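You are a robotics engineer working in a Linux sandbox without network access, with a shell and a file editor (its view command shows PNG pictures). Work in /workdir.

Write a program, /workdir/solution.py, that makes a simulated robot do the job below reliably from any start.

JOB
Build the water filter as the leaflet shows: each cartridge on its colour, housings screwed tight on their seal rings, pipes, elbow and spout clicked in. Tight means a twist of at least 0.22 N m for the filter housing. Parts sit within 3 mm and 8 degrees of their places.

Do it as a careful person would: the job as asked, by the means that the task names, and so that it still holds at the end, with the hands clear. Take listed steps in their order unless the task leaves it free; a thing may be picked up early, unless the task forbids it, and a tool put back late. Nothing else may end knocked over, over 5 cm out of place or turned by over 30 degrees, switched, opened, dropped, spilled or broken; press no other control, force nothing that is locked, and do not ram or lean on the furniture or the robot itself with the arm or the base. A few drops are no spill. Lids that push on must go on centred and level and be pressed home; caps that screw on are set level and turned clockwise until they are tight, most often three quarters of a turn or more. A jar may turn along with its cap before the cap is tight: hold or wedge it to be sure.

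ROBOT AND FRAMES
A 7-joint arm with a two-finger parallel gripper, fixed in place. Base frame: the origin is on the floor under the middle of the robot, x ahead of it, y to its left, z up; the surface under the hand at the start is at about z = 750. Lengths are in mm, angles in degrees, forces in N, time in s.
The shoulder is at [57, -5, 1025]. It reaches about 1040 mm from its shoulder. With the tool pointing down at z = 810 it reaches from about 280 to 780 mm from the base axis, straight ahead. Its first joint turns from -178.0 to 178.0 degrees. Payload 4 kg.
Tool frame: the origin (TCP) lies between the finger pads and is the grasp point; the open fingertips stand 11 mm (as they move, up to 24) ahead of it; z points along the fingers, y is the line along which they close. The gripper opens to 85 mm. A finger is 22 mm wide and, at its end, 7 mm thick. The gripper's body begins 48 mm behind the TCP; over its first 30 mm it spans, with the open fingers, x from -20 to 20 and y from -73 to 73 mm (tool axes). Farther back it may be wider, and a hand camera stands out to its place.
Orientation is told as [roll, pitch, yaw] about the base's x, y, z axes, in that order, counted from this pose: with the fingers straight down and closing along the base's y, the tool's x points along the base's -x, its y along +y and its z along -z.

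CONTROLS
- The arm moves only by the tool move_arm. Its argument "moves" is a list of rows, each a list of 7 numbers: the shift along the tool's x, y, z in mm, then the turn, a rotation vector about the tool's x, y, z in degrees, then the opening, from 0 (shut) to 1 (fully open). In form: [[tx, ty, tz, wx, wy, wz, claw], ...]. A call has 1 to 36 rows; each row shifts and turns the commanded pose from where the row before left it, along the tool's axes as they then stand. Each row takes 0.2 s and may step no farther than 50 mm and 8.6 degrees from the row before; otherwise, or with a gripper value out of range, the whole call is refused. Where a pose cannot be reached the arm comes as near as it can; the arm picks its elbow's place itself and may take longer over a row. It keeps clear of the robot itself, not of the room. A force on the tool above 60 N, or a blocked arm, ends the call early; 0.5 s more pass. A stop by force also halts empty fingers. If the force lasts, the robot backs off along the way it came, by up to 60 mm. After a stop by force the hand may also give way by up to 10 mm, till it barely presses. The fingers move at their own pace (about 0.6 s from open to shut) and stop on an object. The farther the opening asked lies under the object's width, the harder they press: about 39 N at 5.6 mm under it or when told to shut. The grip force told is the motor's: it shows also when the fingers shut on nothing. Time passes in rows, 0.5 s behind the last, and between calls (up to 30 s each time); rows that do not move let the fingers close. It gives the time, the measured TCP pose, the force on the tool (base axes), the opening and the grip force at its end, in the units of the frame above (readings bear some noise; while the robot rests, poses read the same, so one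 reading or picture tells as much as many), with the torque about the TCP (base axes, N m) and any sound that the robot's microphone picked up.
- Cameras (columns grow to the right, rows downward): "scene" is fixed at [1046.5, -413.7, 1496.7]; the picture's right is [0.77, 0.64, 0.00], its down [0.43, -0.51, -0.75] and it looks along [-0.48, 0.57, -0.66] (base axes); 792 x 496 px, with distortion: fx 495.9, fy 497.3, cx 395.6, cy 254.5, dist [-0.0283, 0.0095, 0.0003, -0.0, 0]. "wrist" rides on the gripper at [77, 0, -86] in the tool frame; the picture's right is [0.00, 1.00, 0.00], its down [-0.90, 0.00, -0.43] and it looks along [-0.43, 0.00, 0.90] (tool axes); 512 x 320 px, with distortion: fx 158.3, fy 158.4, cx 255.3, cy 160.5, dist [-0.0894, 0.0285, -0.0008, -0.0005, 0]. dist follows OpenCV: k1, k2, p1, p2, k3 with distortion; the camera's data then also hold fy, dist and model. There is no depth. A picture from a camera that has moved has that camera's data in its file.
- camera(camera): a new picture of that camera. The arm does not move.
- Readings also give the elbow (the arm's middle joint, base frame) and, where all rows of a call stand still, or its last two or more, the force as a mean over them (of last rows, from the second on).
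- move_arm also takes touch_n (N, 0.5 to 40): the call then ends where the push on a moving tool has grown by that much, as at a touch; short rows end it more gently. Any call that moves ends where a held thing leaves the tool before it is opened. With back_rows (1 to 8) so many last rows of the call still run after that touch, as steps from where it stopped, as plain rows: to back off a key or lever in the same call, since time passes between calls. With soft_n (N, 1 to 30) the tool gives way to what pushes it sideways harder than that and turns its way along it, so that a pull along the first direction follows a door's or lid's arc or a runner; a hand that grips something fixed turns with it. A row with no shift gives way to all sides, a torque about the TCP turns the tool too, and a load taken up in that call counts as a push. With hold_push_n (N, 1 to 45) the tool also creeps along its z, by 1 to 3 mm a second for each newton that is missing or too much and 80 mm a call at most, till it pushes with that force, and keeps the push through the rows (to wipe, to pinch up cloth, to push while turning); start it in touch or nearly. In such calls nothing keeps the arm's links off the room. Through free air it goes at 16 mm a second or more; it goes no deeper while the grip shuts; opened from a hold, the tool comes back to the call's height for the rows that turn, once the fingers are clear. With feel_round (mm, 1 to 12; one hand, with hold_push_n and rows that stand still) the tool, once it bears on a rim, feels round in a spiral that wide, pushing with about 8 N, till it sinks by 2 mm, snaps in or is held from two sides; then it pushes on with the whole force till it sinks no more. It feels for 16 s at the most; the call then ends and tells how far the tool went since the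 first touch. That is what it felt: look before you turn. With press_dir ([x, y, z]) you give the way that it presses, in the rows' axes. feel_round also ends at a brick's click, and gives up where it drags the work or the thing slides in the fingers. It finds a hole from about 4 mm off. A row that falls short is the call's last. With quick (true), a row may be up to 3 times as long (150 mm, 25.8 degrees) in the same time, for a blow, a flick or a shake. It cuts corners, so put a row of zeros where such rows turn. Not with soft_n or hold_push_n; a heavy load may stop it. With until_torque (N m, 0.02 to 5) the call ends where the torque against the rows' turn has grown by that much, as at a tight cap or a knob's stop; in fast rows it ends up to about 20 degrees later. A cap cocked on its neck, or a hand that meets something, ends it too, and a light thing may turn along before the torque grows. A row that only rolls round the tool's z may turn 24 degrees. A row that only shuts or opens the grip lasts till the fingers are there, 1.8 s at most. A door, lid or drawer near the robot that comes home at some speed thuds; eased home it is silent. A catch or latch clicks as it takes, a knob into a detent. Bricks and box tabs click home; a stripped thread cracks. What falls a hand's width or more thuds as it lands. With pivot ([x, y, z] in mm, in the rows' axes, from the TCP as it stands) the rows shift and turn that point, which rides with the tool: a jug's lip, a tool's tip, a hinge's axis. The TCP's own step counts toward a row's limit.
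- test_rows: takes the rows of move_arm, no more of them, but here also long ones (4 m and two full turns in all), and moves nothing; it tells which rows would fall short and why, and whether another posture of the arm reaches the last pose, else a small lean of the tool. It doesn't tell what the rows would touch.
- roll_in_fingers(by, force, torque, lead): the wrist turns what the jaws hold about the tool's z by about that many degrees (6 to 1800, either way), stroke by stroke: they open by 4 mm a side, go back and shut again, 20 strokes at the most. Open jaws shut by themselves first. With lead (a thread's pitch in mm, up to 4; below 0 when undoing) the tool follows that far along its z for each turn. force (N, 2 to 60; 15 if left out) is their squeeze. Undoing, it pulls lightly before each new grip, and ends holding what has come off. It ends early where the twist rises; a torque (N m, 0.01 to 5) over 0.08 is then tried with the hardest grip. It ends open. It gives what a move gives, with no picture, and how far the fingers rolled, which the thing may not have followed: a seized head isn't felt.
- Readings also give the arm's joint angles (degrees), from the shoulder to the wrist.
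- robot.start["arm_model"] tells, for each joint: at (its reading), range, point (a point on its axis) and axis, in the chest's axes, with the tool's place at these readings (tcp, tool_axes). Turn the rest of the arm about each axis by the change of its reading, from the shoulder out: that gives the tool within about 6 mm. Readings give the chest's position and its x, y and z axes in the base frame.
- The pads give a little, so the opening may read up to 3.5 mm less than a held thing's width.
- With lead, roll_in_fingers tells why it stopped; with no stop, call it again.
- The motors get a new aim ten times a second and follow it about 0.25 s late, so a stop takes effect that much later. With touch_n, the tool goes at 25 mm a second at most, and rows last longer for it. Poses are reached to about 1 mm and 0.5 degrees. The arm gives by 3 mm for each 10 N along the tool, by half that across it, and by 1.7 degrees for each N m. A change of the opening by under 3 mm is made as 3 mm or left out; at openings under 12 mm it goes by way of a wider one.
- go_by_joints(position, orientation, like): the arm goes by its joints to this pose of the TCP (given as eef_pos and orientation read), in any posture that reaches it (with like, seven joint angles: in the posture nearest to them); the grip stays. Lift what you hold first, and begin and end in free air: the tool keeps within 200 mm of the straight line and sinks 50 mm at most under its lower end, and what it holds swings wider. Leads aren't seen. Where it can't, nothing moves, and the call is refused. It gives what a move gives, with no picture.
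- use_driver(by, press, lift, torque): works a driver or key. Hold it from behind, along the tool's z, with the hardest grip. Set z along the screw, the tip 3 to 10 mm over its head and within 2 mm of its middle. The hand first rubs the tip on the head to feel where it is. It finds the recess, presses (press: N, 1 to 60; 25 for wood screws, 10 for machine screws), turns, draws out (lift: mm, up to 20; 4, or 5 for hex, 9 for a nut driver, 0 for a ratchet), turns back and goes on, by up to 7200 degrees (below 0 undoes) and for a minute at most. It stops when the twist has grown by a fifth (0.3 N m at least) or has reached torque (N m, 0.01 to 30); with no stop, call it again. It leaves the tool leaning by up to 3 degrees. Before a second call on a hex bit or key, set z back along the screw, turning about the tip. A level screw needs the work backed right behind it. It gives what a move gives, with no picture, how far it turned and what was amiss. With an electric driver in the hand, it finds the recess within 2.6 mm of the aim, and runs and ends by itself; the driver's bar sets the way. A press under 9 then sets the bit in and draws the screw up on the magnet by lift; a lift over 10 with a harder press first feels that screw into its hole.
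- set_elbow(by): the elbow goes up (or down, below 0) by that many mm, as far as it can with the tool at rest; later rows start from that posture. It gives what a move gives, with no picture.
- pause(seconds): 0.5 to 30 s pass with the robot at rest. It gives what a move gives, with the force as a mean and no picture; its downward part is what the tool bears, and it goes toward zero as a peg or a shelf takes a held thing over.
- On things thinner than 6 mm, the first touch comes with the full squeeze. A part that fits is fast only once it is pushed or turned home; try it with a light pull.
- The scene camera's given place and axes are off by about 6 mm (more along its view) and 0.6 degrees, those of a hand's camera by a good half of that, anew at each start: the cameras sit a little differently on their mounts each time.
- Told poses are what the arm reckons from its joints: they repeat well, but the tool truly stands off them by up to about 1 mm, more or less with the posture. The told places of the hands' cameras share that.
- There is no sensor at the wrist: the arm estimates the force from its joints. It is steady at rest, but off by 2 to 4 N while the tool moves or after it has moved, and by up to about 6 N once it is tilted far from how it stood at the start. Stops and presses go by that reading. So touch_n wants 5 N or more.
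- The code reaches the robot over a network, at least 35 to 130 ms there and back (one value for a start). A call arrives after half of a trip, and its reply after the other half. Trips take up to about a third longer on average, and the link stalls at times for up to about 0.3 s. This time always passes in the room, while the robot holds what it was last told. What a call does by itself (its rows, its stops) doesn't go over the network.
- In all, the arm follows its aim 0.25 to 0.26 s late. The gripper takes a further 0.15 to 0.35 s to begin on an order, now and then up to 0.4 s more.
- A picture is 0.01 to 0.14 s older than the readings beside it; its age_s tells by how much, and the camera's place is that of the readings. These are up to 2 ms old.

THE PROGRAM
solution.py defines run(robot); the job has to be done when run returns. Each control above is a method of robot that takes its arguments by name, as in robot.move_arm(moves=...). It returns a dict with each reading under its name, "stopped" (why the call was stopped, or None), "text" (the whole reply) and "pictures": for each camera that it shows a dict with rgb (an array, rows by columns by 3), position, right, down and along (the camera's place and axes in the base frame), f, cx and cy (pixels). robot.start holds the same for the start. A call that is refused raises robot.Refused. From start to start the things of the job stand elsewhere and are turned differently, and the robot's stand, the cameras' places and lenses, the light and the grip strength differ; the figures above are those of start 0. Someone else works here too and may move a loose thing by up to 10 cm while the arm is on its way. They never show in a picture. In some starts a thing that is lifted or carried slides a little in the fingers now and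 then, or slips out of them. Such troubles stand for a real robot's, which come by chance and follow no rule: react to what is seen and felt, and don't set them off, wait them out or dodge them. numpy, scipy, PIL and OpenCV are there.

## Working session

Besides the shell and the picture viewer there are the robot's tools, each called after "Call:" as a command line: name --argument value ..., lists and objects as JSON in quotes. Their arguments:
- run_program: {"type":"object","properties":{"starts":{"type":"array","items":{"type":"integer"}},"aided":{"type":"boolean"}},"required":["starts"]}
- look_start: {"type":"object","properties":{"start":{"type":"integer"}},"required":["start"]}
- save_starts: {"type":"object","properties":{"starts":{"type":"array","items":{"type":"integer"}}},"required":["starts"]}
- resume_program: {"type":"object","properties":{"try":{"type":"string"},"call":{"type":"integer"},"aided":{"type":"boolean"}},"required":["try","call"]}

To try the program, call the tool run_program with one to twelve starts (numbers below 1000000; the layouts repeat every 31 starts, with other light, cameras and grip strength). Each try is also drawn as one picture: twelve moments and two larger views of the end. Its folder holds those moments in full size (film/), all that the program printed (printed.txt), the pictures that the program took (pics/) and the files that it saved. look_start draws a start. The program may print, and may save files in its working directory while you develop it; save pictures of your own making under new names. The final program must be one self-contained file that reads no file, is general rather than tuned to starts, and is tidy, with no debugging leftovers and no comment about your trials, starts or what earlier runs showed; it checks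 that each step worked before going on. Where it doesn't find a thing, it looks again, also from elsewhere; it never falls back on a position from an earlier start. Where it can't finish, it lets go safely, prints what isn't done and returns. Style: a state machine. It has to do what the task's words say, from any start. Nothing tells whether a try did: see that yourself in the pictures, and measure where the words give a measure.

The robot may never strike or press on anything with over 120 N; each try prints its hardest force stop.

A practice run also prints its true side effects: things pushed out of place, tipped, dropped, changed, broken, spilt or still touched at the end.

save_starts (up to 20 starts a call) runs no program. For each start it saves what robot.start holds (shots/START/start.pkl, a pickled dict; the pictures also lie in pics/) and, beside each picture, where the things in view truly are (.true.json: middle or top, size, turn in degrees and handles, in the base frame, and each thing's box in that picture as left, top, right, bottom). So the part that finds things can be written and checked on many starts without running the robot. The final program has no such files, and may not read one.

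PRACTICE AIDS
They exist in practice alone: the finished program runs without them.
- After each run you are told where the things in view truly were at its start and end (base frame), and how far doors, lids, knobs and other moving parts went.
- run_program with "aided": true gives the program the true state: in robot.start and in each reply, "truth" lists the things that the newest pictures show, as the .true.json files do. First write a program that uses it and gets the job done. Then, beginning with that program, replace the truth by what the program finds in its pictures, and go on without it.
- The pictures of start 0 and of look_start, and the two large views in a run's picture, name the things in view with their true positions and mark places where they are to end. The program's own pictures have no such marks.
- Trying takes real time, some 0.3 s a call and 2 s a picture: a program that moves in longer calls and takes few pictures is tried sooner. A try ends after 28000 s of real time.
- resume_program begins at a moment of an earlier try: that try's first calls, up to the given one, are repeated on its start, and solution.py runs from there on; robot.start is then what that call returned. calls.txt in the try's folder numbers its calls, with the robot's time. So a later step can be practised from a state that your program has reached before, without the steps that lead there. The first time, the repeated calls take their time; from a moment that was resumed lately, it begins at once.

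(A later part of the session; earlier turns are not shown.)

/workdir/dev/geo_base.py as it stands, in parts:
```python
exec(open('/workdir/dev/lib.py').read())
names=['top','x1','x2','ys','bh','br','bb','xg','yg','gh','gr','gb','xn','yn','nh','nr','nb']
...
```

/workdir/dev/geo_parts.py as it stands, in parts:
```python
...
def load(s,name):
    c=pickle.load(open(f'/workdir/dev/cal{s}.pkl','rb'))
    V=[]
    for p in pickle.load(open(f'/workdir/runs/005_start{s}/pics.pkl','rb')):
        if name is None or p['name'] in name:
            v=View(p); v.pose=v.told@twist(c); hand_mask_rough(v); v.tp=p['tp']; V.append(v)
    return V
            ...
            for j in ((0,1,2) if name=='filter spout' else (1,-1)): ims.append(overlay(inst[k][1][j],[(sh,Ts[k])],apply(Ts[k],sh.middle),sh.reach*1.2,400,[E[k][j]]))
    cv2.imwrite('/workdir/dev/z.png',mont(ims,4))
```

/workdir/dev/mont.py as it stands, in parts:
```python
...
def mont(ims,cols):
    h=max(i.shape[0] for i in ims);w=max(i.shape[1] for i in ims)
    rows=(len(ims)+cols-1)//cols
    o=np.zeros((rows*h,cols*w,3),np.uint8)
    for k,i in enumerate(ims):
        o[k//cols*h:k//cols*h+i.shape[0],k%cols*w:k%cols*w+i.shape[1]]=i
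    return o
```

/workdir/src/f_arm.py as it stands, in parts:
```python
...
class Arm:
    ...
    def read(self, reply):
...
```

```bash
cd /workdir; cat src/d_view.py src/e_hand.py
```

```text
# ---------------------------------------------------------------------------------------------- pictures

TRAY_TINT, WOOD_TINT = np.array([-0.215, 0.215, -0.60]), np.array([0.095, -0.30, -0.32])


def tints(rgb):
    """Per pixel: log red/green, log blue/green and log brightness."""
    logs = np.log(cv2.GaussianBlur(rgb.astype(np.float32), (0, 0), 0.6) + 4)
    return np.dstack([logs[..., 0] - logs[..., 1], logs[..., 2] - logs[..., 1], logs.mean(2)])


def white_point(tint):
    """The tint that white has in a picture, judged by the tray and the table; None if neither shows."""
    pixels = tint[::2, ::2].reshape(-1, 3)
    pixels = pixels[pixels[:, 2] > 3.6]
    guesses, counts = [], []
    for known in (TRAY_TINT, WOOD_TINT):
        guess, near = known + [-0.04, 0.03, 0], []
        for width in (0.14, 0.1, 0.07, 0.05):
            near = pixels[np.linalg.norm(pixels[:, :2] - guess[:2], axis=1) < width]
            if len(near):
                guess = np.median(near, axis=0)
        if len(near) > 600:
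            guesses.append(guess - known)
            counts.append(np.sqrt(len(near)))
    return np.average(guesses, axis=0, weights=counts) if guesses else None


class View:
    """A picture with its camera model and, per pixel, how well it matches each colour."""

    def __init__(self, picture, white=None):
        self.told = pose(np.array([picture['right'], picture['down'], picture['along']]).T, picture['position'])
        self.told[:3, :3] = Rotation.from_matrix(self.told[:3, :3]).as_matrix()
        self.pose = self.told
        self.focus = np.array([picture['f'], picture.get('fy', picture['f'])])
        self.centre = np.array([picture['cx'], picture['cy']])
        self.lens = np.array(picture.get('dist', np.zeros(5)), float)
        self.rgb = np.array(picture['rgb'], np.uint8)
        self.free = np.ones(self.rgb.shape[:2], np.uint8)
        tint = tints(self.rgb)
        self.white = white_point(tint)
        if self.white is None:
            self.white = np.array([-0.04, 0.03, 5.0]) if white is None else white
        elif white is not None:
            self.white = np.r_[white[:2], (white[2] + self.white[2]) / 2]
        red, blue, light = np.moveaxis(tint - self.white.astype(np.float32), 2, 0)
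        hue = np.hypot(red, blue + 0.02)
        neutral = ramp(hue, 0.22, 0.12)
        self.tray = ramp(np.hypot(red - TRAY_TINT[0], blue - TRAY_TINT[1]), 0.14, 0.08)
        self.wood = ramp(np.hypot(red - WOOD_TINT[0], blue - WOOD_TINT[1]), 0.14, 0.08)
        self.match = {
            WHITE: neutral * ramp(light, -0.85, -0.45),
            GREY: neutral * ramp(light, -1.6, -1.3) * ramp(light, -0.15, -0.45),
            BLACK: ramp(hue, 0.27, 0.17) * ramp(light, -0.8, -1.05),
            CHROME: np.maximum(ramp(hue, 0.24, 0.12) * ramp(light, -1.2, -0.7), ramp(light, -0.12, 0.1) * (1 - self.wood)),
            BLUE: ramp(blue, 0.28, 0.42),
            GREEN: ramp(red, -0.12, -0.28) * ramp(blue, 0.08, -0.08),
            RED: ramp(red, 0.14, 0.32),
            SHADE: ramp(light, -0.1, -1.2),
        }

    def project(self, points, camera=None):
        """The pixels of points; those that the lens cannot show land far outside the picture."""
        camera = self.pose if camera is None else camera
        local = (points - camera[:3, 3]) @ camera[:3, :3]
        depth = np.maximum(local[..., 2], 1e-3)
        x, y = np.clip(local[..., 0] / depth, -3, 3), np.clip(local[..., 1] / depth, -3, 3)
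        k1, k2, p1, p2, k3 = self.lens
        rr = x * x + y * y
        capped = np.minimum(rr, 3.6)
        scale = 1 + capped * (k1 + capped * (k2 + capped * k3))
        return np.stack([x * scale + 2 * p1 * x * y + p2 * (rr + 2 * x * x),
                         y * scale + 2 * p2 * x * y + p1 * (rr + 2 * y * y)], -1) * self.focus + self.centre

    def rays(self, pixels):
        matrix = np.array([[self.focus[0], 0, self.centre[0]], [0, self.focus[1], self.centre[1]], [0, 0, 1]])
        flat = cv2.undistortPointsIter(np.reshape(pixels, (-1, 1, 2)).astype(float), matrix, self.lens, None, None,
                                       (cv2.TERM_CRITERIA_COUNT, 12, 0))[:, 0]
        return unit(np.c_[flat, np.ones(len(flat))]) @ self.pose[:3, :3].T

    @staticmethod
    def sample(image, pixels):
        """An image's values at an array (rows, columns, 2) of pixels; zero outside it."""
        return cv2.remap(image, pixels.astype(np.float32), None, cv2.INTER_LINEAR)

    def shows(self, pixels):
        return self.sample(self.free, pixels) > 0


# ---------------------------------------------------------------------------------------------- fitting

Edges = namedtuple('Edges', 'view points pixels normals weights sought')
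Fit = namedtuple('Fit', 'pose support count spread')


def visible_contours(view, shape, T, blockers):
    """Points where the shape's colour should end in a view: places, pixels, outward normals and colours."""
    eye = apply(inverse(T), view.pose[:3, 3])
    pixel_size = np.linalg.norm(eye - shape.middle) / view.focus[0]
    points, tangents, colours = shape.contours(eye, max(2.0 * pixel_size, shape.reach / 40))
    depth = np.linalg.norm(points - eye, axis=1)
    aside = unit(np.cross(tangents, points - eye)) * (depth / view.focus[0])[:, None]
    probes = [shape.cast(eye, unit(points + step * aside - eye))[1] for step in (-1.5, -0.4, 0.4, 1.5)]
    keep = (probes[0] == probes[1]) & (probes[2] == probes[3]) & (probes[1] != probes[2])
    keep &= shape.cast(eye, unit(points - eye))[0] > depth - 3
    flip = probes[2] == colours
    keep &= (flip | (probes[1] == colours)) & (colours != CLEAR)
    beyond = np.where(flip, probes[1], probes[2])[keep]
    aside = np.where(flip[:, None], -aside, aside)[keep]
    points, tangents, colours = points[keep], tangents[keep], colours[keep]
    world = apply(T, points)
    pixels = view.project(world)
    along = unit(view.project(apply(T, points + 0.1 * tangents)) - pixels)
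    normals = along[:, ::-1] * [1, -1]
    normals *= np.sign(((view.project(apply(T, points + aside)) - pixels) * normals).sum(1))[:, None]
    keep = np.ones(len(points), bool)
    if len(points):
        keep = view.shows(pixels[:, None] + normals[:, None] * [[-2], [2]]).all(1)
    for other, place in blockers:
        eye, local = apply(inverse(place), view.pose[:3, 3]), apply(inverse(place), world)
        keep &= other.cast(eye, unit(local - eye))[0] > np.linalg.norm(local - eye, axis=1) - 2
    return points[keep], pixels[keep], normals[keep], colours[keep], beyond[keep]


def find_edges(view, shape, T, reach, blockers=()):
    """Search across the shape's expected contours, up to `reach` pixels, for the true ones."""
    points, pixels, normals, colours, beyond = visible_contours(view, shape, T, blockers)
    if not len(points):
        return Edges(view, points, pixels, normals, np.zeros(0), 0)
    steps = np.arange(-2 * reach - 6, 2 * reach + 7) / 2
    lines = pixels[:, None] + steps[None, :, None] * normals[:, None]
    along = normals[:, None, ::-1] * [1, -1]
    image = view.rgb.astype(np.float32) / np.exp(view.white[2])
    profile = sum(view.sample(image, lines + side * along) for side in (-0.8, 0, 0.8)) / 3
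    change = np.zeros_like(profile)
    change[:, 1:-1] = profile[:, 2:] - profile[:, :-2]
    grey = change.mean(2, keepdims=True)
    slope = np.sqrt(grey[..., 0] ** 2 + 4 * ((change - grey) ** 2).sum(2))
    inside = np.zeros(lines.shape[:2], np.float32)
    for colour in np.unique(colours):
        inside[colours == colour] = view.sample(view.match[colour], lines[colours == colour])
    if (beyond == SHADE).any():
        inside[beyond == SHADE] = 1 - view.sample(view.match[SHADE], lines[beyond == SHADE])
    drop = cv2.filter2D(inside, -1, np.array([[1, 1, 1, 1, 0, 0, 0, -1, -1, -1, -1]], np.float32) / 4)
    score = np.sqrt(slope) * np.maximum(drop, 0) * view.shows(lines) * (np.abs(steps) <= reach)
    best = (score * np.exp(-0.5 * (steps / reach) ** 2)).argmax(1)
    rows = np.arange(len(points))
    best = np.clip(best, 3, len(steps) - 4)
    strength = score[rows, best]
    best += slope[rows[:, None], best[:, None] + np.arange(-2, 3)].argmax(1) - 2
    before, peak, after = (slope[rows, best + k] for k in (-1, 0, 1))
    offset = steps[best] + 0.25 * np.clip((before - after) / np.minimum(before - 2 * peak + after, -1e-6), -1, 1)
    weights = ramp(strength, 0.02, 0.15)
    seen = weights > 0
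    return Edges(view, points[seen], (pixels + offset[:, None] * normals)[seen], normals[seen], weights[seen], len(points))


def edge_errors(edges, T, camera=None):
    return ((edges.view.project(apply(T, edges.points), camera) - edges.pixels) * edges.normals).sum(1)


def softened(errors, scale):
    """Errors whose squares grow only slowly beyond `scale`, so that false edges count little."""
    return np.sign(errors) * scale * np.sqrt(np.log1p((errors / scale) ** 2))


def fit_pose(shape, guess, views, slack, blockers=(), reaches=(6, 5, 4, 3, 2, 2), frame=np.eye(4), starts=None):
    """Fit a shape to its edges in the views.

    slack tells how far the pose is expected to differ from the guess: shifts along and turns about the axes of
    `frame`, about the shape's middle.
    """
    frame = pose(frame[:3, :3], apply(guess, shape.middle))
    relative, slack = inverse(frame) @ guess, np.r_[slack, 0.15]
    state = np.zeros(7) if starts is None else np.r_[untwist(inverse(frame) @ starts @ inverse(relative)), 0]
    found, spread = [], slack[:6]

    def errors(state):
        T = frame @ twist(state) @ relative
        return np.concatenate([edge_errors(edges, T) + state[6] for edges in found])

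    for reach in reaches:
        found = [find_edges(view, shape, frame @ twist(state) @ relative, reach, blockers) for view in views]
        weights = np.concatenate([edges.weights for edges in found])
        if len(weights) < 6:
            return Fit(guess, 0.0, 0, slack[:6])
        for _ in range(3):
            now = errors(state)
            slopes = np.array([(errors(state + step) - now) / 0.05 for step in 0.05 * np.eye(7)]).T
            trust = weights / (1 + (now / (0.25 * reach)) ** 2) / 0.6 ** 2
            stiffness = (slopes.T * trust) @ slopes + np.diag(slack ** -2.0)
            state = state - np.linalg.solve(stiffness, (slopes.T * trust) @ now + state / slack ** 2)
        spread = np.sqrt(np.diag(np.linalg.inv(stiffness)))[:6]
    agreeing = float((np.sqrt(weights) * (np.abs(errors(state)) < 1.0)).sum())
    return Fit(frame @ twist(state) @ relative, agreeing / sum(edges.sought for edges in found), int(agreeing), spread)


# ---------------------------------------------------------------------------------------------- the hand

FULL_WIDTH = 85.0


def fingertip(width):
    """How far the fingertips stand ahead of the TCP: the fingers swing forward as they close."""
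    return 11 + 0.95 * (np.sqrt(57.15 ** 2 - (width / 2 - 4.9) ** 2) - 43.04)


def finger_boxes(width):
    """Boxes (lowest corner, highest corner) round both fingers in the tool frame; the pads come first."""
    half, tip = width / 2, fingertip(width)
    boxes = []
    for x, inner, outer, back, front in (
            (11, half, half + 7.5, tip - 20, tip),
            (11, half, half + 12, tip - 38, tip - 20),
            (14, half + 2, half + 22, tip - 46, tip - 34),
            (20, half + 2, half + 32, tip - 60, tip - 42),
            (20, min(half + 2, 0.5 * half + 6), max(half + 32, 58 + 0.3 * half), -95, tip - 60)):
        boxes += [((-x, inner, back), (x, outer, front)), ((-x, -outer, back), (x, -inner, front))]
    return np.array(boxes)


BODY_BOXES = np.array([
    ((-22, -38, -100), (22, 38, -60)),       # palm
    ((-40, -42, -150), (40, 42, -96)),       # gripper housing
    ((-47, -47, -340), (47, 47, -140)),      # wrist
    ((60, -22, -122), (100, 22, -78)),       # hand camera
    ((30, -15, -140), (80, 15, -102)),       # its bracket
    ((30, -48, -200), (90, 48, -143)),       # sensor head on the wrist
    ((-60, -26, -140), (-30, 26, -88)),      # block opposite the camera
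], float)


def box_corners(boxes):
    picks = np.array([[i, j, k] for i in (0, 1) for j in (0, 1) for k in (0, 1)])
    return boxes[:, picks, np.arange(3)]


def box_distance(boxes, points):
    """The distance from each box to the nearest of the points; negative if one is inside."""
    if not len(points):
        return np.full(len(boxes), np.inf)
    gap = np.maximum(boxes[:, None, 0] - points, points - boxes[:, None, 1])
    return (np.linalg.norm(np.maximum(gap, 0), axis=2) + np.minimum(gap.max(2), 0)).min(1)


def mask_hand(view, tool, width):
    """Mark the pixels that the hand covers."""
    view.free[:] = 1
    for corners in box_corners(np.vstack([finger_boxes(width), BODY_BOXES[:1]])):
        points = np.vstack([(corners[:, None] * (1 - k) + corners * k).reshape(-1, 3) for k in (0, 0.25, 0.5)])
        outline = cv2.convexHull(np.int32(view.project(apply(tool, points)) * 8))
        cv2.fillConvexPoly(view.free, outline, 0, shift=3)
    view.free = cv2.erode(view.free, np.ones((3, 3), np.uint8))
```

```bash
cd /workdir; cat src/f_arm.py; cat dev/x2.py; cat dev/mk.sh
```

```text
# ---------------------------------------------------------------------------------------------- the arm

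POINTING_DOWN = np.diag([-1.0, 1.0, -1.0])
ROWS_PER_CALL = 36
SWIVELS = np.array([0, 15, -15, 30, -30, 45, -45, 60, -60])


class Trouble(Exception):
    """A step did not go as planned; the state machine decides what to do next."""


def spin(axis, angles):
    """Rotation matrices about one coordinate axis."""
    angles = np.radians(np.atleast_1d(angles))
    i, j = (axis + 1) % 3, (axis + 2) % 3
    out = np.zeros((len(angles), 3, 3))
    out[:, axis, axis] = 1
    out[:, i, i] = out[:, j, j] = np.cos(angles)
    out[:, j, i], out[:, i, j] = np.sin(angles), -np.sin(angles)
    return out


class Kinematics:
    """The arm as a ball-jointed shoulder, an elbow and a ball-jointed wrist; good to about 2 degrees."""

    def __init__(self, start):
        model = start['arm_model']
        points = np.array(model['point'])
        self.shoulder = np.array(start['chest position']) + [*points[0, :2], points[1, 2]]
        self.upper, self.fore, self.hand = np.linalg.norm(np.diff([*points[1::2], model['tcp']], axis=0), axis=1)
        self.low, self.high = np.array(model['range']).T
        self.span = self.upper + self.fore - 8

    def stretch(self, T):
        """How far the wrist is from the shoulder."""
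        return np.linalg.norm(T[..., :3, 3] - self.hand * T[..., :3, 2] - self.shoulder, axis=-1)

    def postures(self, T):
        """Joint angles for a pose, one row for each swivel of the elbow; and which rows are within range."""
        distance = self.stretch(T)
        if not 250 < distance < self.span:
            return np.zeros((len(SWIVELS), 7)), np.zeros(len(SWIVELS), bool)
        wrist = T[:3, 3] - self.hand * T[:3, 2] - self.shoulder
        line = wrist / distance
        up = unit(Z - line * line[2])
        along = (self.upper ** 2 - self.fore ** 2 + distance ** 2) / (2 * distance)
        swivel = np.radians(SWIVELS)[:, None]
        elbow = along * line + np.sqrt(self.upper ** 2 - along ** 2) * (np.cos(swivel) * up + np.sin(swivel) * np.cross(line, up))
        frame, joints = np.tile(np.eye(3), (len(SWIVELS), 1, 1)), []
        for link, sense in ((elbow / self.upper, 1), ((wrist - elbow) / self.fore, -1), (T[:3, 2] + 0 * elbow, -1)):
            local = np.einsum('nji,nj->ni', frame, link)
            swing, bend = np.degrees(np.arctan2(local[:, 1], local[:, 0])), np.degrees(np.arccos(np.clip(local[:, 2], -1, 1)))
            joints += [sense * swing, bend]
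            frame = frame @ spin(2, swing) @ spin(1, bend)
        local = T[:3, 0] @ frame
        joints = np.c_[np.transpose(joints), wrap(180 - np.degrees(np.arctan2(local[:, 1], local[:, 0])))]
        margin = np.array([10, 4, 25, 4, 25, 4, 10])
        return joints, ((joints > self.low + margin) & (joints < self.high - margin)).all(1) & (joints[:, 5] > 15)

    def solve(self, *poses):
        """Joint angles for poses that follow each other without the wrist turning over; None if there are none."""
        solved = [self.postures(T) for T in poses]
        joints, good = np.array([s[0] for s in solved]), np.array([s[1] for s in solved]).all(0)
        good &= (np.abs(np.diff(joints, axis=0)) < 120).all((0, 2))
        return joints[:, good.argmax()] if good.any() else None

    def forward(self, joints):
        """The tool's poses for rows of joint angles."""
        q = np.atleast_2d(joints).T
        upper = spin(2, q[0]) @ spin(1, q[1])
        fore = upper @ spin(2, -q[2]) @ spin(1, q[3])
        out = np.tile(np.eye(4), (q.shape[1], 1, 1))
        out[:, :3, :3] = fore @ spin(2, -q[4]) @ spin(1, q[5]) @ spin(2, 180 - q[6])
        out[:, :3, 3] = self.shoulder + self.upper * upper[..., 2] + self.fore * fore[..., 2] + self.hand * out[:, :3, 2]
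        return out


def straight(start, end, step=45.0, angle=8.0):
    """Evenly spaced poses after `start` up to `end`."""
    change = untwist(inverse(start) @ end)
    count = int(max(1, np.ceil(np.linalg.norm(change[:3]) / step), np.ceil(np.linalg.norm(change[3:]) / angle)))
    return [start @ twist(change * k / count) for k in range(1, count + 1)]


class Arm:
    """Moves the tool through poses and keeps the latest readings."""

    def __init__(self, robot):
        self.robot = robot
        self.kinematics = Kinematics(robot.start)
        self.sounds = ''
        self.read(robot.start)
        self.aim, self.opening = self.tool, FULL_WIDTH

    def read(self, reply):
        self.reply = reply
        rotation = Rotation.from_euler('xyz', reply['orientation'], degrees=True).as_matrix()
        self.tool = pose(rotation @ POINTING_DOWN, reply['eef_pos'])
        self.joints = np.array(reply['joint angles'], float)
        self.force = np.array(reply.get('mean force', reply['wrist_force']), float)
        self.torque = np.array(reply['wrist_torque'], float)
        self.width, self.squeeze = reply['grip_width'], reply['gripper_force']
        self.stopped = reply['stopped']
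        self.sounds += ' '.join(str(value) for name, value in reply.items() if 'sound' in name or 'heard' in name)

    def follow(self, poses, rest=0, **options):
        """Pass through the poses; tells whether the arm came to the last one without being stopped."""
        poses = list(poses) or [self.aim]
        poses += poses[-1:] * rest
        for first in range(0, len(poses), ROWS_PER_CALL):
            chunk = poses[first:first + ROWS_PER_CALL]
            rows = [[*untwist(inverse(a) @ b).tolist(), self.opening / FULL_WIDTH] for a, b in zip([self.aim, *chunk], chunk)]
            self.read(self.robot.move_arm(moves=rows, **options))
            self.aim = chunk[-1]
            miss = untwist(inverse(self.aim) @ self.tool)
            if self.stopped or np.linalg.norm(miss[:3]) > 15 or np.linalg.norm(miss[3:]) > 5:
                self.aim = self.tool
                return False
        return True

    def move(self, target, step=45.0, rest=0, **options):
        return self.follow(straight(self.aim, target, step), rest, **options)

    def set_opening(self, width):
        self.opening = float(np.clip(width, 0, FULL_WIDTH))
        self.follow([])

    def pause(self, seconds=0.5):
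        self.read(self.robot.pause(seconds=seconds))

    def go_by_joints(self, target, joints):
        angles = Rotation.from_matrix(target[:3, :3] @ POINTING_DOWN).as_euler('xyz', degrees=True)
        try:
            self.read(self.robot.go_by_joints(position=target[:3, 3].tolist(), orientation=angles.tolist(), like=joints.tolist()))
        except self.robot.Refused:
            return False
        self.aim = self.tool
        return not self.stopped


class Eye:
    """The hand camera, with the correction of its mount."""

    def __init__(self, arm):
        self.arm = arm
        self.white = None
        self.told_mount = inverse(arm.tool) @ View(arm.robot.start['pictures']['wrist']).told
        self.correction = np.eye(4)

    @property
    def mount(self):
        return self.told_mount @ self.correction

    def look(self):
        view = View(self.arm.robot.camera(camera='wrist')['pictures']['wrist'], self.white)
        view.width = self.arm.width
        self.place(view)
        return view

    def place(self, view):
        view.pose, view.tool = view.told @ self.correction, view.told @ inverse(self.told_mount)
        mask_hand(view, view.tool, view.width)

    def calibrate(self, views, base):
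        """Find the mount's correction and the base's pose together, from views of the base from several sides."""
        slack = np.r_[20, 20, 0.7, 0.15, 0.15, 5, 3, 3, 3, 0.4, 0.4, 0.4, np.tile([0.3] * 3 + [0.04] * 3, len(views))]
        state = np.zeros(len(slack))

        def cameras(state):
            return [view.told @ twist(state[6:12]) @ twist(own) for view, own in zip(views, state[12:].reshape(-1, 6))]

        for reach in (7, 5, 4, 3, 2, 2):
            for view, camera in zip(views, cameras(state)):
                view.pose = camera
            found = [find_edges(view, BASE, base @ twist(state), reach) for view in views]

            def errors(state):
                return np.concatenate([softened(edge_errors(edges, base @ twist(state), camera), reach / 4) * np.sqrt(edges.weights) * 2
                                       for edges, camera in zip(found, cameras(state))] + [state / slack])

            state = least_squares(errors, state, max_nfev=3).x
        self.correction = twist(state[6:12])
        for view in views:
            self.place(view)
        return base @ twist(state)


import pickle,time,builtins
np.set_printoptions(precision=2,suppress=True,linewidth=200)
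LOG=open('log.txt','w')
def log(*a): builtins.print(*a,file=LOG,flush=True)
PICS=[]
def tp(t,z=None):
    c=np.array(t['centre'],float)
    if z is not None: c[2]=z
    return shift(c)@turn(Z,t['yaw'])
def down(p,yaw,tilt=0): return shift(p)@turn(Z,yaw+180)@pose(POINTING_DOWN)@turn(Y,tilt)
class Ex:
    def __init__(s,robot):
        s.r=robot; s.a=Arm(robot)
        cam=robot.camera
        if 'wrist' not in robot.start.get('pictures',{}): robot.start=dict(robot.start,pictures=cam(camera='wrist')['pictures'])
        s.e=Eye(s.a); s.T=robot.start.get('truth')
    def get(s,n): return [t for t in s.T if t['name']==n]
    def jump(s,T):
        q=s.a.kinematics.solve(T); assert q is not None,('noik',T)
        assert s.a.go_by_joints(T,q[0]); s.st('jump',T)
    def st(s,n,T=None):
        a=s.a; T=a.aim if T is None else T
        log(n,'t',a.reply['t'],'p',a.tool[:3,3],'err',a.tool[:3,3]-T[:3,3],'%.2f'%np.linalg.norm(untwist(inverse(T)@a.tool)[3:]),'F',a.force,'M',a.torque,'w',a.width,a.squeeze,a.stopped or '',{k:v for k,v in a.reply.items() if k not in KN} or '')
    def mv(s,T,n='mv',**k): ok=s.a.move(T,**k); s.st(n,T); return ok
    def up(s,d,n='up',**k): return s.mv(shift(0,0,d)@s.a.aim,n,**k)
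    def op(s,w): s.a.set_opening(w); s.st('open %g'%w)
    def look(s,name):
        v=s.e.look(); d={k:getattr(v,k) for k in('told','pose','tool','width','rgb','focus','centre','lens')}; d['name']=name; PICS.append(d); pickle.dump(PICS,open('views.pkl','wb')); return v
    def scene(s,name):
        r=s.r.camera(camera='scene'); cv2.imwrite(name+'.png',r['pictures']['scene']['rgb'][:,:,::-1]); s.T=r.get('truth')
    def calib(s):
        B=tp(s.get('filter base')[0],755); by=s.get('filter base')[0]['yaw']; V=[]
        for x,y,h,yaw,tilt in [(0,-70,170,90,0),(30,-10,170,210,0),(0,-40,170,90,35),(-40,0,170,-20,0),(-40,-20,170,-20,-20)]:
            s.jump(down(apply(B,[x,y,h]),by+yaw,tilt)); V.append(s.look('cal'))
        s.B=s.e.calibrate(V,B); log('cal',untwist(s.e.correction),untwist(inverse(B)@s.B)); s.by=bearing(s.B[:3,0])
    def find(s,name,sh,k,rests,h=120):
        t=s.get(name)[k]; c=np.array(t['centre'],float); az=bearing(c); V=[]
        s.jump(down(c-heading(az)*60+[0,0,max(h,925-c[2])],az)); V.append(s.look(name))
        s.mv(down(c+heading(az+90)*50-heading(az)*20+[0,0,max(h,925-c[2])],az),rest=1); V.append(s.look(name))
        f=max([fit_pose(sh,tp(t)@r@shift(-sh.middle),V,[5,5,2,8,8,8]) for r in rests],key=lambda f:f.support)
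        log('found',name,apply(f.pose,sh.middle),t['centre'],f.pose[:3,2],f.support,f.spread); return f.pose
    def inhand(s,sh,G,name):
        v=s.look(name); f=fit_pose(sh,v.tool@G,[v],[2,.7,2,3,5,3],frame=v.tool); H=inverse(v.tool)@f.pose
        log('inhand',untwist(H@inverse(G)),f.support,f.spread); PICS[-1]['H']=H; return H
    def settle(s,T):
        s.mv(T,rest=1)
        for _ in range(2): s.mv(T@inverse(s.a.tool)@s.a.aim,'corr',rest=1); log('   left',untwist(inverse(T)@s.a.tool))
KN={'stopped','text','t','eef_pos','orientation','wrist_force','mean force','wrist_torque','grip_width','gripper_force','joint angles','elbow',"joints allow a turn about the tool's z of",'chest position','chest axes','truth','pictures','arm_model'}
#!/bin/bash
cd /workdir; cat src/[a-z]_*.py dev/x2.py "$@" > solution.py; python3 -m py_compile solution.py
```

```bash
cd /workdir; cat dev/e1.py dev/lib.py dev/truth.py dev/mont.py dev/cam.py; ls runs/007_start29 runs/007_start29/film
```

```text
def run(robot):
    s=Ex(robot); a=s.a; s.calib(); B=s.B
    # pipe, lengthwise
    P=s.find('link pipe',PIPE,0,[np.eye(4)])
    c=apply(P,[0,0,0]); yaw=bearing(P[:3,1]); yaw=yaw if abs(wrap(yaw-bearing(c)))<90 else yaw+180
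    G=down(apply(P,[0,0,20+fingertip(56)]),yaw)
    s.op(70); s.jump(shift(0,0,130)@G); s.mv(shift(0,0,30)@G); s.mv(G,step=10,rest=1); s.op(0); H=inverse(a.tool)@P
    s.up(60,rest=1); H=s.inhand(PIPE,H,'pipeheld'); s.up(70)
    F=B@shift(*PIPE_SEATS[0],SOCKET_TOP)
    F=min([F,F@turn(Z,180)],key=lambda F:abs(wrap(bearing((F@inverse(H))[:3,0])-bearing(F[:3,3]))))
    s.jump(shift(0,0,100)@F@inverse(H)); s.settle(shift(0,0,4)@F@inverse(H))
    H=s.inhand(PIPE,H,'pipeover'); s.settle(shift(0,0,2)@F@inverse(H))
    for k in range(16):
        s.up(-1.5,'ins',rest=2)
        if a.force[2]>32: break
    s.look('pipein'); s.scene('p1')
    a.aim=a.aim; s.up(6,'back',rest=2)
    for k in range(4): s.up(1.5,'pull',rest=2)
    s.mv(shift(0,0,-5)@a.aim); s.op(70); s.up(60,rest=1); s.look('pipedone'); s.up(70)
    # ring from outside
    P=s.find('seal ring',RING,1,[np.eye(4)])
    G=down(apply(P,[0,0,-2+fingertip(58)]),s.by+90)
    s.op(72); s.jump(shift(0,0,100)@G); s.mv(shift(0,0,20)@G); s.mv(G,step=10,rest=1); s.look('ring0')
    for w in (61,57,54): s.op(w); s.look('ring%d'%w)
    s.op(62); s.op(56.5); H=inverse(a.tool)@P
    s.up(60,rest=1); H=s.inhand(RING,H,'ringheld')
    F=down(apply(B,[*NECKS[1],NECK_TOP+3]),s.by+90); F=shift(apply(B,[*NECKS[1],NECK_TOP+3])-apply(F@H,[0,0,0]))@F
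    s.mv(shift(0,0,20)@F); s.settle(F); s.look('ringover')
    for k in range(8):
        s.up(-2,'ringdown',rest=2)
        if a.force[2]>10: break
    s.look('ringon'); s.op(70); s.up(40,rest=1); s.look('ringdone'); s.up(100); s.scene('r1')
    # cartridge
    P=s.find('carbon cartridge',CARBON,0,[np.eye(4)])
    G=down(apply(P,[0,0,75+fingertip(39)]),s.by+120)
    s.op(55); s.jump(shift(0,0,70)@G); s.mv(G,step=10,rest=1); s.op(0); H=inverse(a.tool)@P
    s.up(120,rest=1); H=s.inhand(CARBON,H,'cartheld')
    F=down(apply(B,[*NECKS[1],NECK_TOP+3]),s.by+90); F=shift(apply(B,[*NECKS[1],NECK_TOP+3])-apply(F@H,[0,0,0]))@F
    s.mv(shift(0,0,70)@F); s.settle(F); s.look('cartover')
    for k in range(14):
        s.up(-2,'cartdown',rest=2)
        if a.force[2]>26: break
    s.look('carton'); s.op(60); s.up(60,rest=1); s.look('cartdone'); s.scene('c1')
    # housing
    P=s.find('filter housing',HOUSING,1,[np.eye(4)],h=150)
    G=down(apply(P,[0,0,110+fingertip(34)]),s.by+90)
    s.op(55); s.jump(shift(0,0,70)@G); s.look('house0'); s.mv(G,step=10,rest=1); s.look('house1'); s.op(0); H=inverse(a.tool)@P
    s.up(150,rest=1); H=s.inhand(HOUSING,H,'househeld')
    F=down(apply(B,[*NECKS[1],NECK_TOP+3]),s.by+90+100); F=shift(apply(B,[*NECKS[1],NECK_TOP+3])-apply(F@H,[0,0,0]))@F
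    s.jump(shift(0,0,100)@F); s.settle(shift(0,0,90)@F); s.look('houseover'); s.mv(F,step=10,rest=1); s.look('housenear')
    for k in range(14):
        s.up(-1.5,'housedown',rest=2)
        if a.force[2]>8: break
    s.look('houseon')
    for k in range(12):
        s.mv(a.aim@turn(Z,20)@shift(0,0,.15),'screw',rest=2); log('    q7',a.joints[6])
    s.look('screwed'); s.scene('h1')
import glob,sys,pickle,json,time
sys.path.insert(0,'/workdir/dev')
for f in sorted(glob.glob('/workdir/src/[a-z]_*.py')): exec(compile(open(f).read(),f,'exec'))
from mont import mont
from truth import things
np.set_printoptions(precision=2,suppress=True,linewidth=200)
def overlay(view,items,target,half,n=400,edges=(),gain=1.4):
    """undistorted crop aimed at target with model contours (items: list of (shape,T))"""
    P=view.pose; z=unit(target-P[:3,3]); x=unit(P[:3,0]-z*(z@P[:3,0])); y=np.cross(z,x)
    g=np.linspace(-half,half,n); G=target+g[None,:,None]*x+g[:,None,None]*y
    uv=view.project(G).astype(np.float32)
    im=cv2.convertScaleAbs(cv2.remap(np.ascontiguousarray(view.rgb[:,:,::-1]),uv,None,cv2.INTER_CUBIC),alpha=gain*150/np.exp(view.white[2]))
    D=np.linalg.norm(target-P[:3,3])
    def dot(r,c):
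        q=np.c_[r@x,r@y]/(r@z)[:,None]*D; q=(q+half)/(2*half)*(n-1)
        for u in q:
            if abs(u).max()<5000: cv2.circle(im,(int(u[0]*16),int(u[1]*16)),16,c,-1,cv2.LINE_AA,4)
    for sh,T in items:
        pts=visible_contours(view,sh,T,())[0]
        if len(pts): dot(apply(T,pts)-P[:3,3],(0,255,255))
    for e in edges:
        if len(e.pixels): dot(view.rays(e.pixels),(0,0,255))
    return im
def tpose(t,z=None):
    c=np.array(t['centre'],float)
    if z is not None: c[2]=z
    return shift(c)@turn(Z,t['yaw'])
def hand_mask_rough(v):
    v.free[186:]=0; v.free[186:255,205:305]=1
import json,pickle,numpy as np
def things(s):
    T=json.load(open(f'/workdir/shots/{s}/pics/000_scene.true.json'))['things']
    W=json.load(open(f'/workdir/shots/{s}/pics/000_wrist.true.json'))['things']
    for w in W:
        if not any(t['name']==w['name'] and t['centre']==w['centre'] for t in T): T.append(w)
    return T
import sys,cv2,numpy as np
def mont(ims,cols):
    h=max(i.shape[0] for i in ims);w=max(i.shape[1] for i in ims)
    rows=(len(ims)+cols-1)//cols
    o=np.zeros((rows*h,cols*w,3),np.uint8)
    for k,i in enumerate(ims):
        o[k//cols*h:k//cols*h+i.shape[0],k%cols*w:k%cols*w+i.shape[1]]=i
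    return o
import numpy as np,cv2
def proj(p,X):
    M=np.array([p['right'],p['down'],p['along']]); c=(np.asarray(X,float)-p['position'])@M.T
    x=c[...,0]/c[...,2]; y=c[...,1]/c[...,2]; k1,k2,p1,p2,k3=p['dist']; r=x*x+y*y; s=1+r*(k1+r*(k2+r*k3))
    return np.stack([p['f']*(x*s+2*p1*x*y+p2*(r+2*x*x))+p['cx'],p['fy']*(y*s+p1*(r+2*y*y)+2*p2*x*y)+p['cy']],-1)
def crop(p,X,half,n=400,gain=1.5):
    # undistorted view aimed at X, +-half mm
    X=np.array(X,float); z=X-p['position']; z/=np.linalg.norm(z); x=p['right']-z*(z@p['right']); x/=np.linalg.norm(x); y=np.cross(z,x)
    g=np.linspace(-half,half,n); G=X+g[None,:,None]*x+g[:,None,None]*y
    uv=proj(p,G).astype(np.float32)
    return cv2.convertScaleAbs(cv2.remap(np.ascontiguousarray(p['rgb'][:,:,::-1]),uv[...,0],uv[...,1],cv2.INTER_CUBIC),alpha=gain)
runs/007_start29:
c1.png
calls.txt
film
film.png
h1.png
log.txt
p1.png
pics
printed.txt
r1.png
solution.py
views.pkl

runs/007_start29/film:
00_0s.png
01_31s.png
02_49s.png
03_65s.png
04_79s.png
05_98s.png
06_109s.png
07_124s.png
08_146s.png
09_172s.png
10_203s.png
11_215s.png
```

View /workdir/start0/pics/000_scene.png

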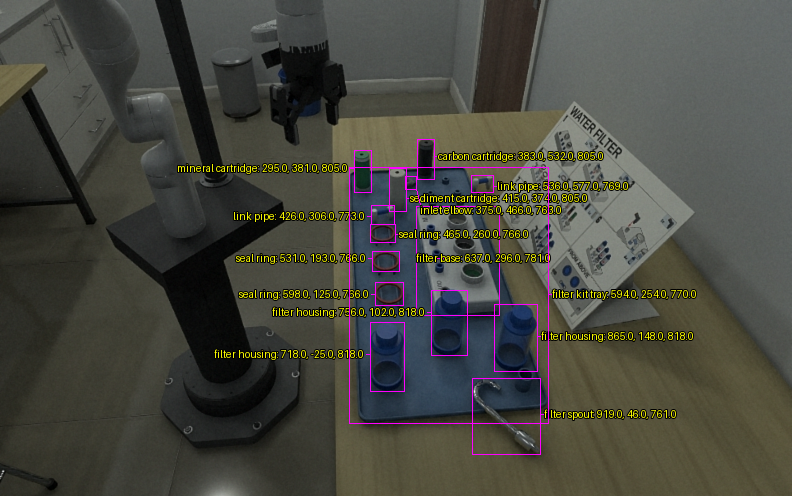

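View /workdir/runs/007_start29/film.png

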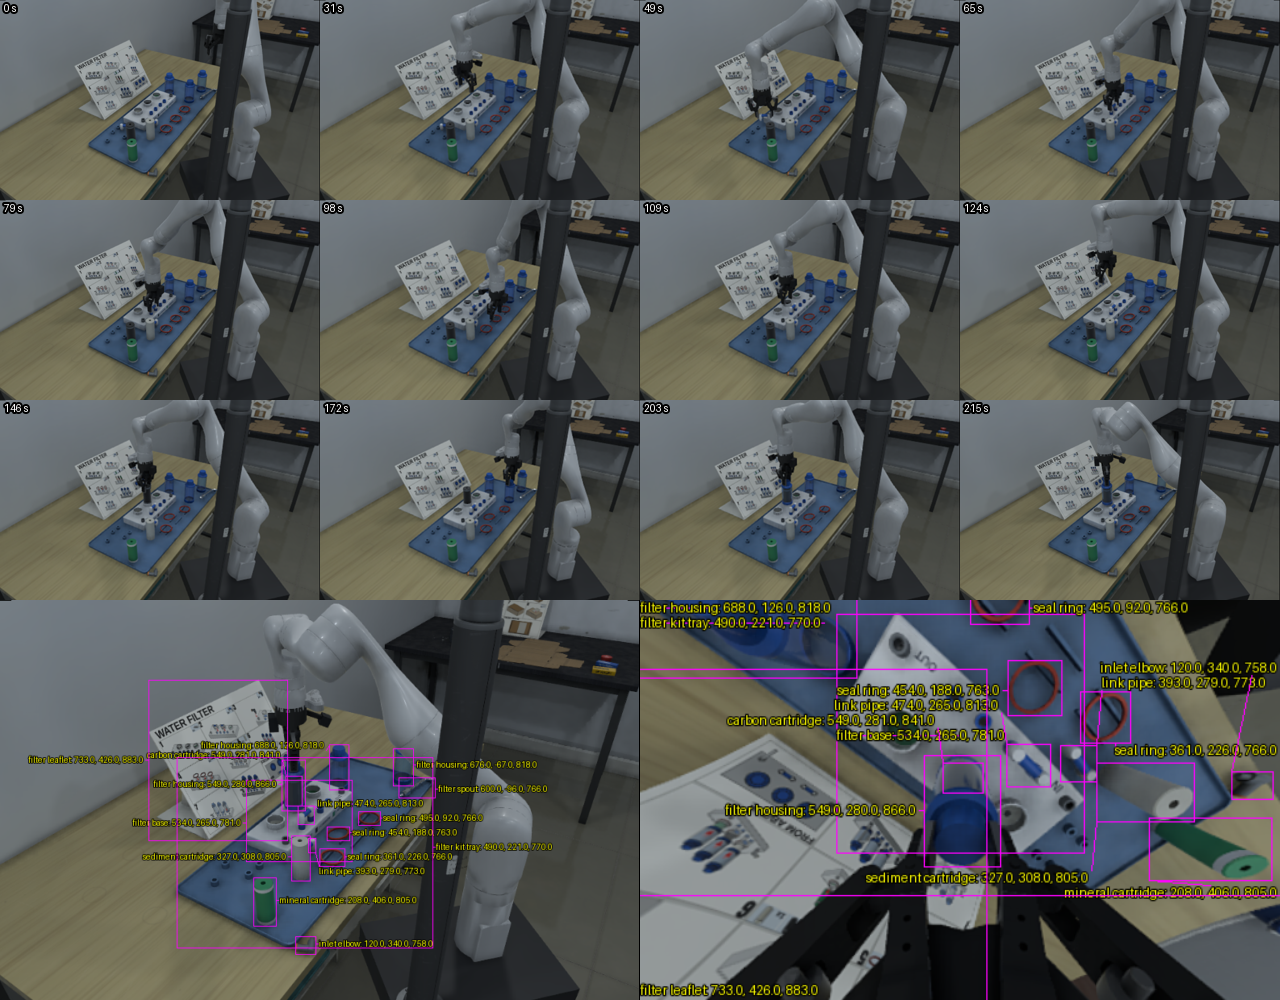

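```bash
cd /workdir; cat > dev/t.py <<'EOF'
exec(open('/workdir/dev/lib.py').read())
P=pickle.load(open('runs/007_start29/views.pkl','rb'))
print([p['name'] for p in P])
names=['ring0','ring54','ringheld','ringover','ringon','cartheld','cartover','carton','house0','house1','househeld','housenear']
ims=[]
for n in names:
    p=[p for p in P if p['name']==n][0]
    im=cv2.convertScaleAbs(p['rgb'][60:260,130:380,::-1],alpha=1.5); im=cv2.resize(im,None,fx=1.6,fy=1.6,interpolation=cv2.INTER_CUBIC)
    cv2.putText(im,n,(5,15),0,0.5,(0,255,255),1); ims.append(im)
cv2.imwrite('dev/z.png',mont(ims,4))
EOF
python3 dev/t.py
```

```text
['cal', 'cal', 'cal', 'cal', 'cal', 'link pipe', 'link pipe', 'pipeheld', 'pipeover', 'pipein', 'pipedone', 'seal ring', 'seal ring', 'ring0', 'ring61', 'ring57', 'ring54', 'ringheld', 'ringover', 'ringon', 'ringdone', 'carbon cartridge', 'carbon cartridge', 'cartheld', 'cartover', 'carton', 'cartdone', 'filter housing', 'filter housing', 'house0', 'house1', 'househeld', 'houseover', 'housenear', 'houseon', 'screwed']
```

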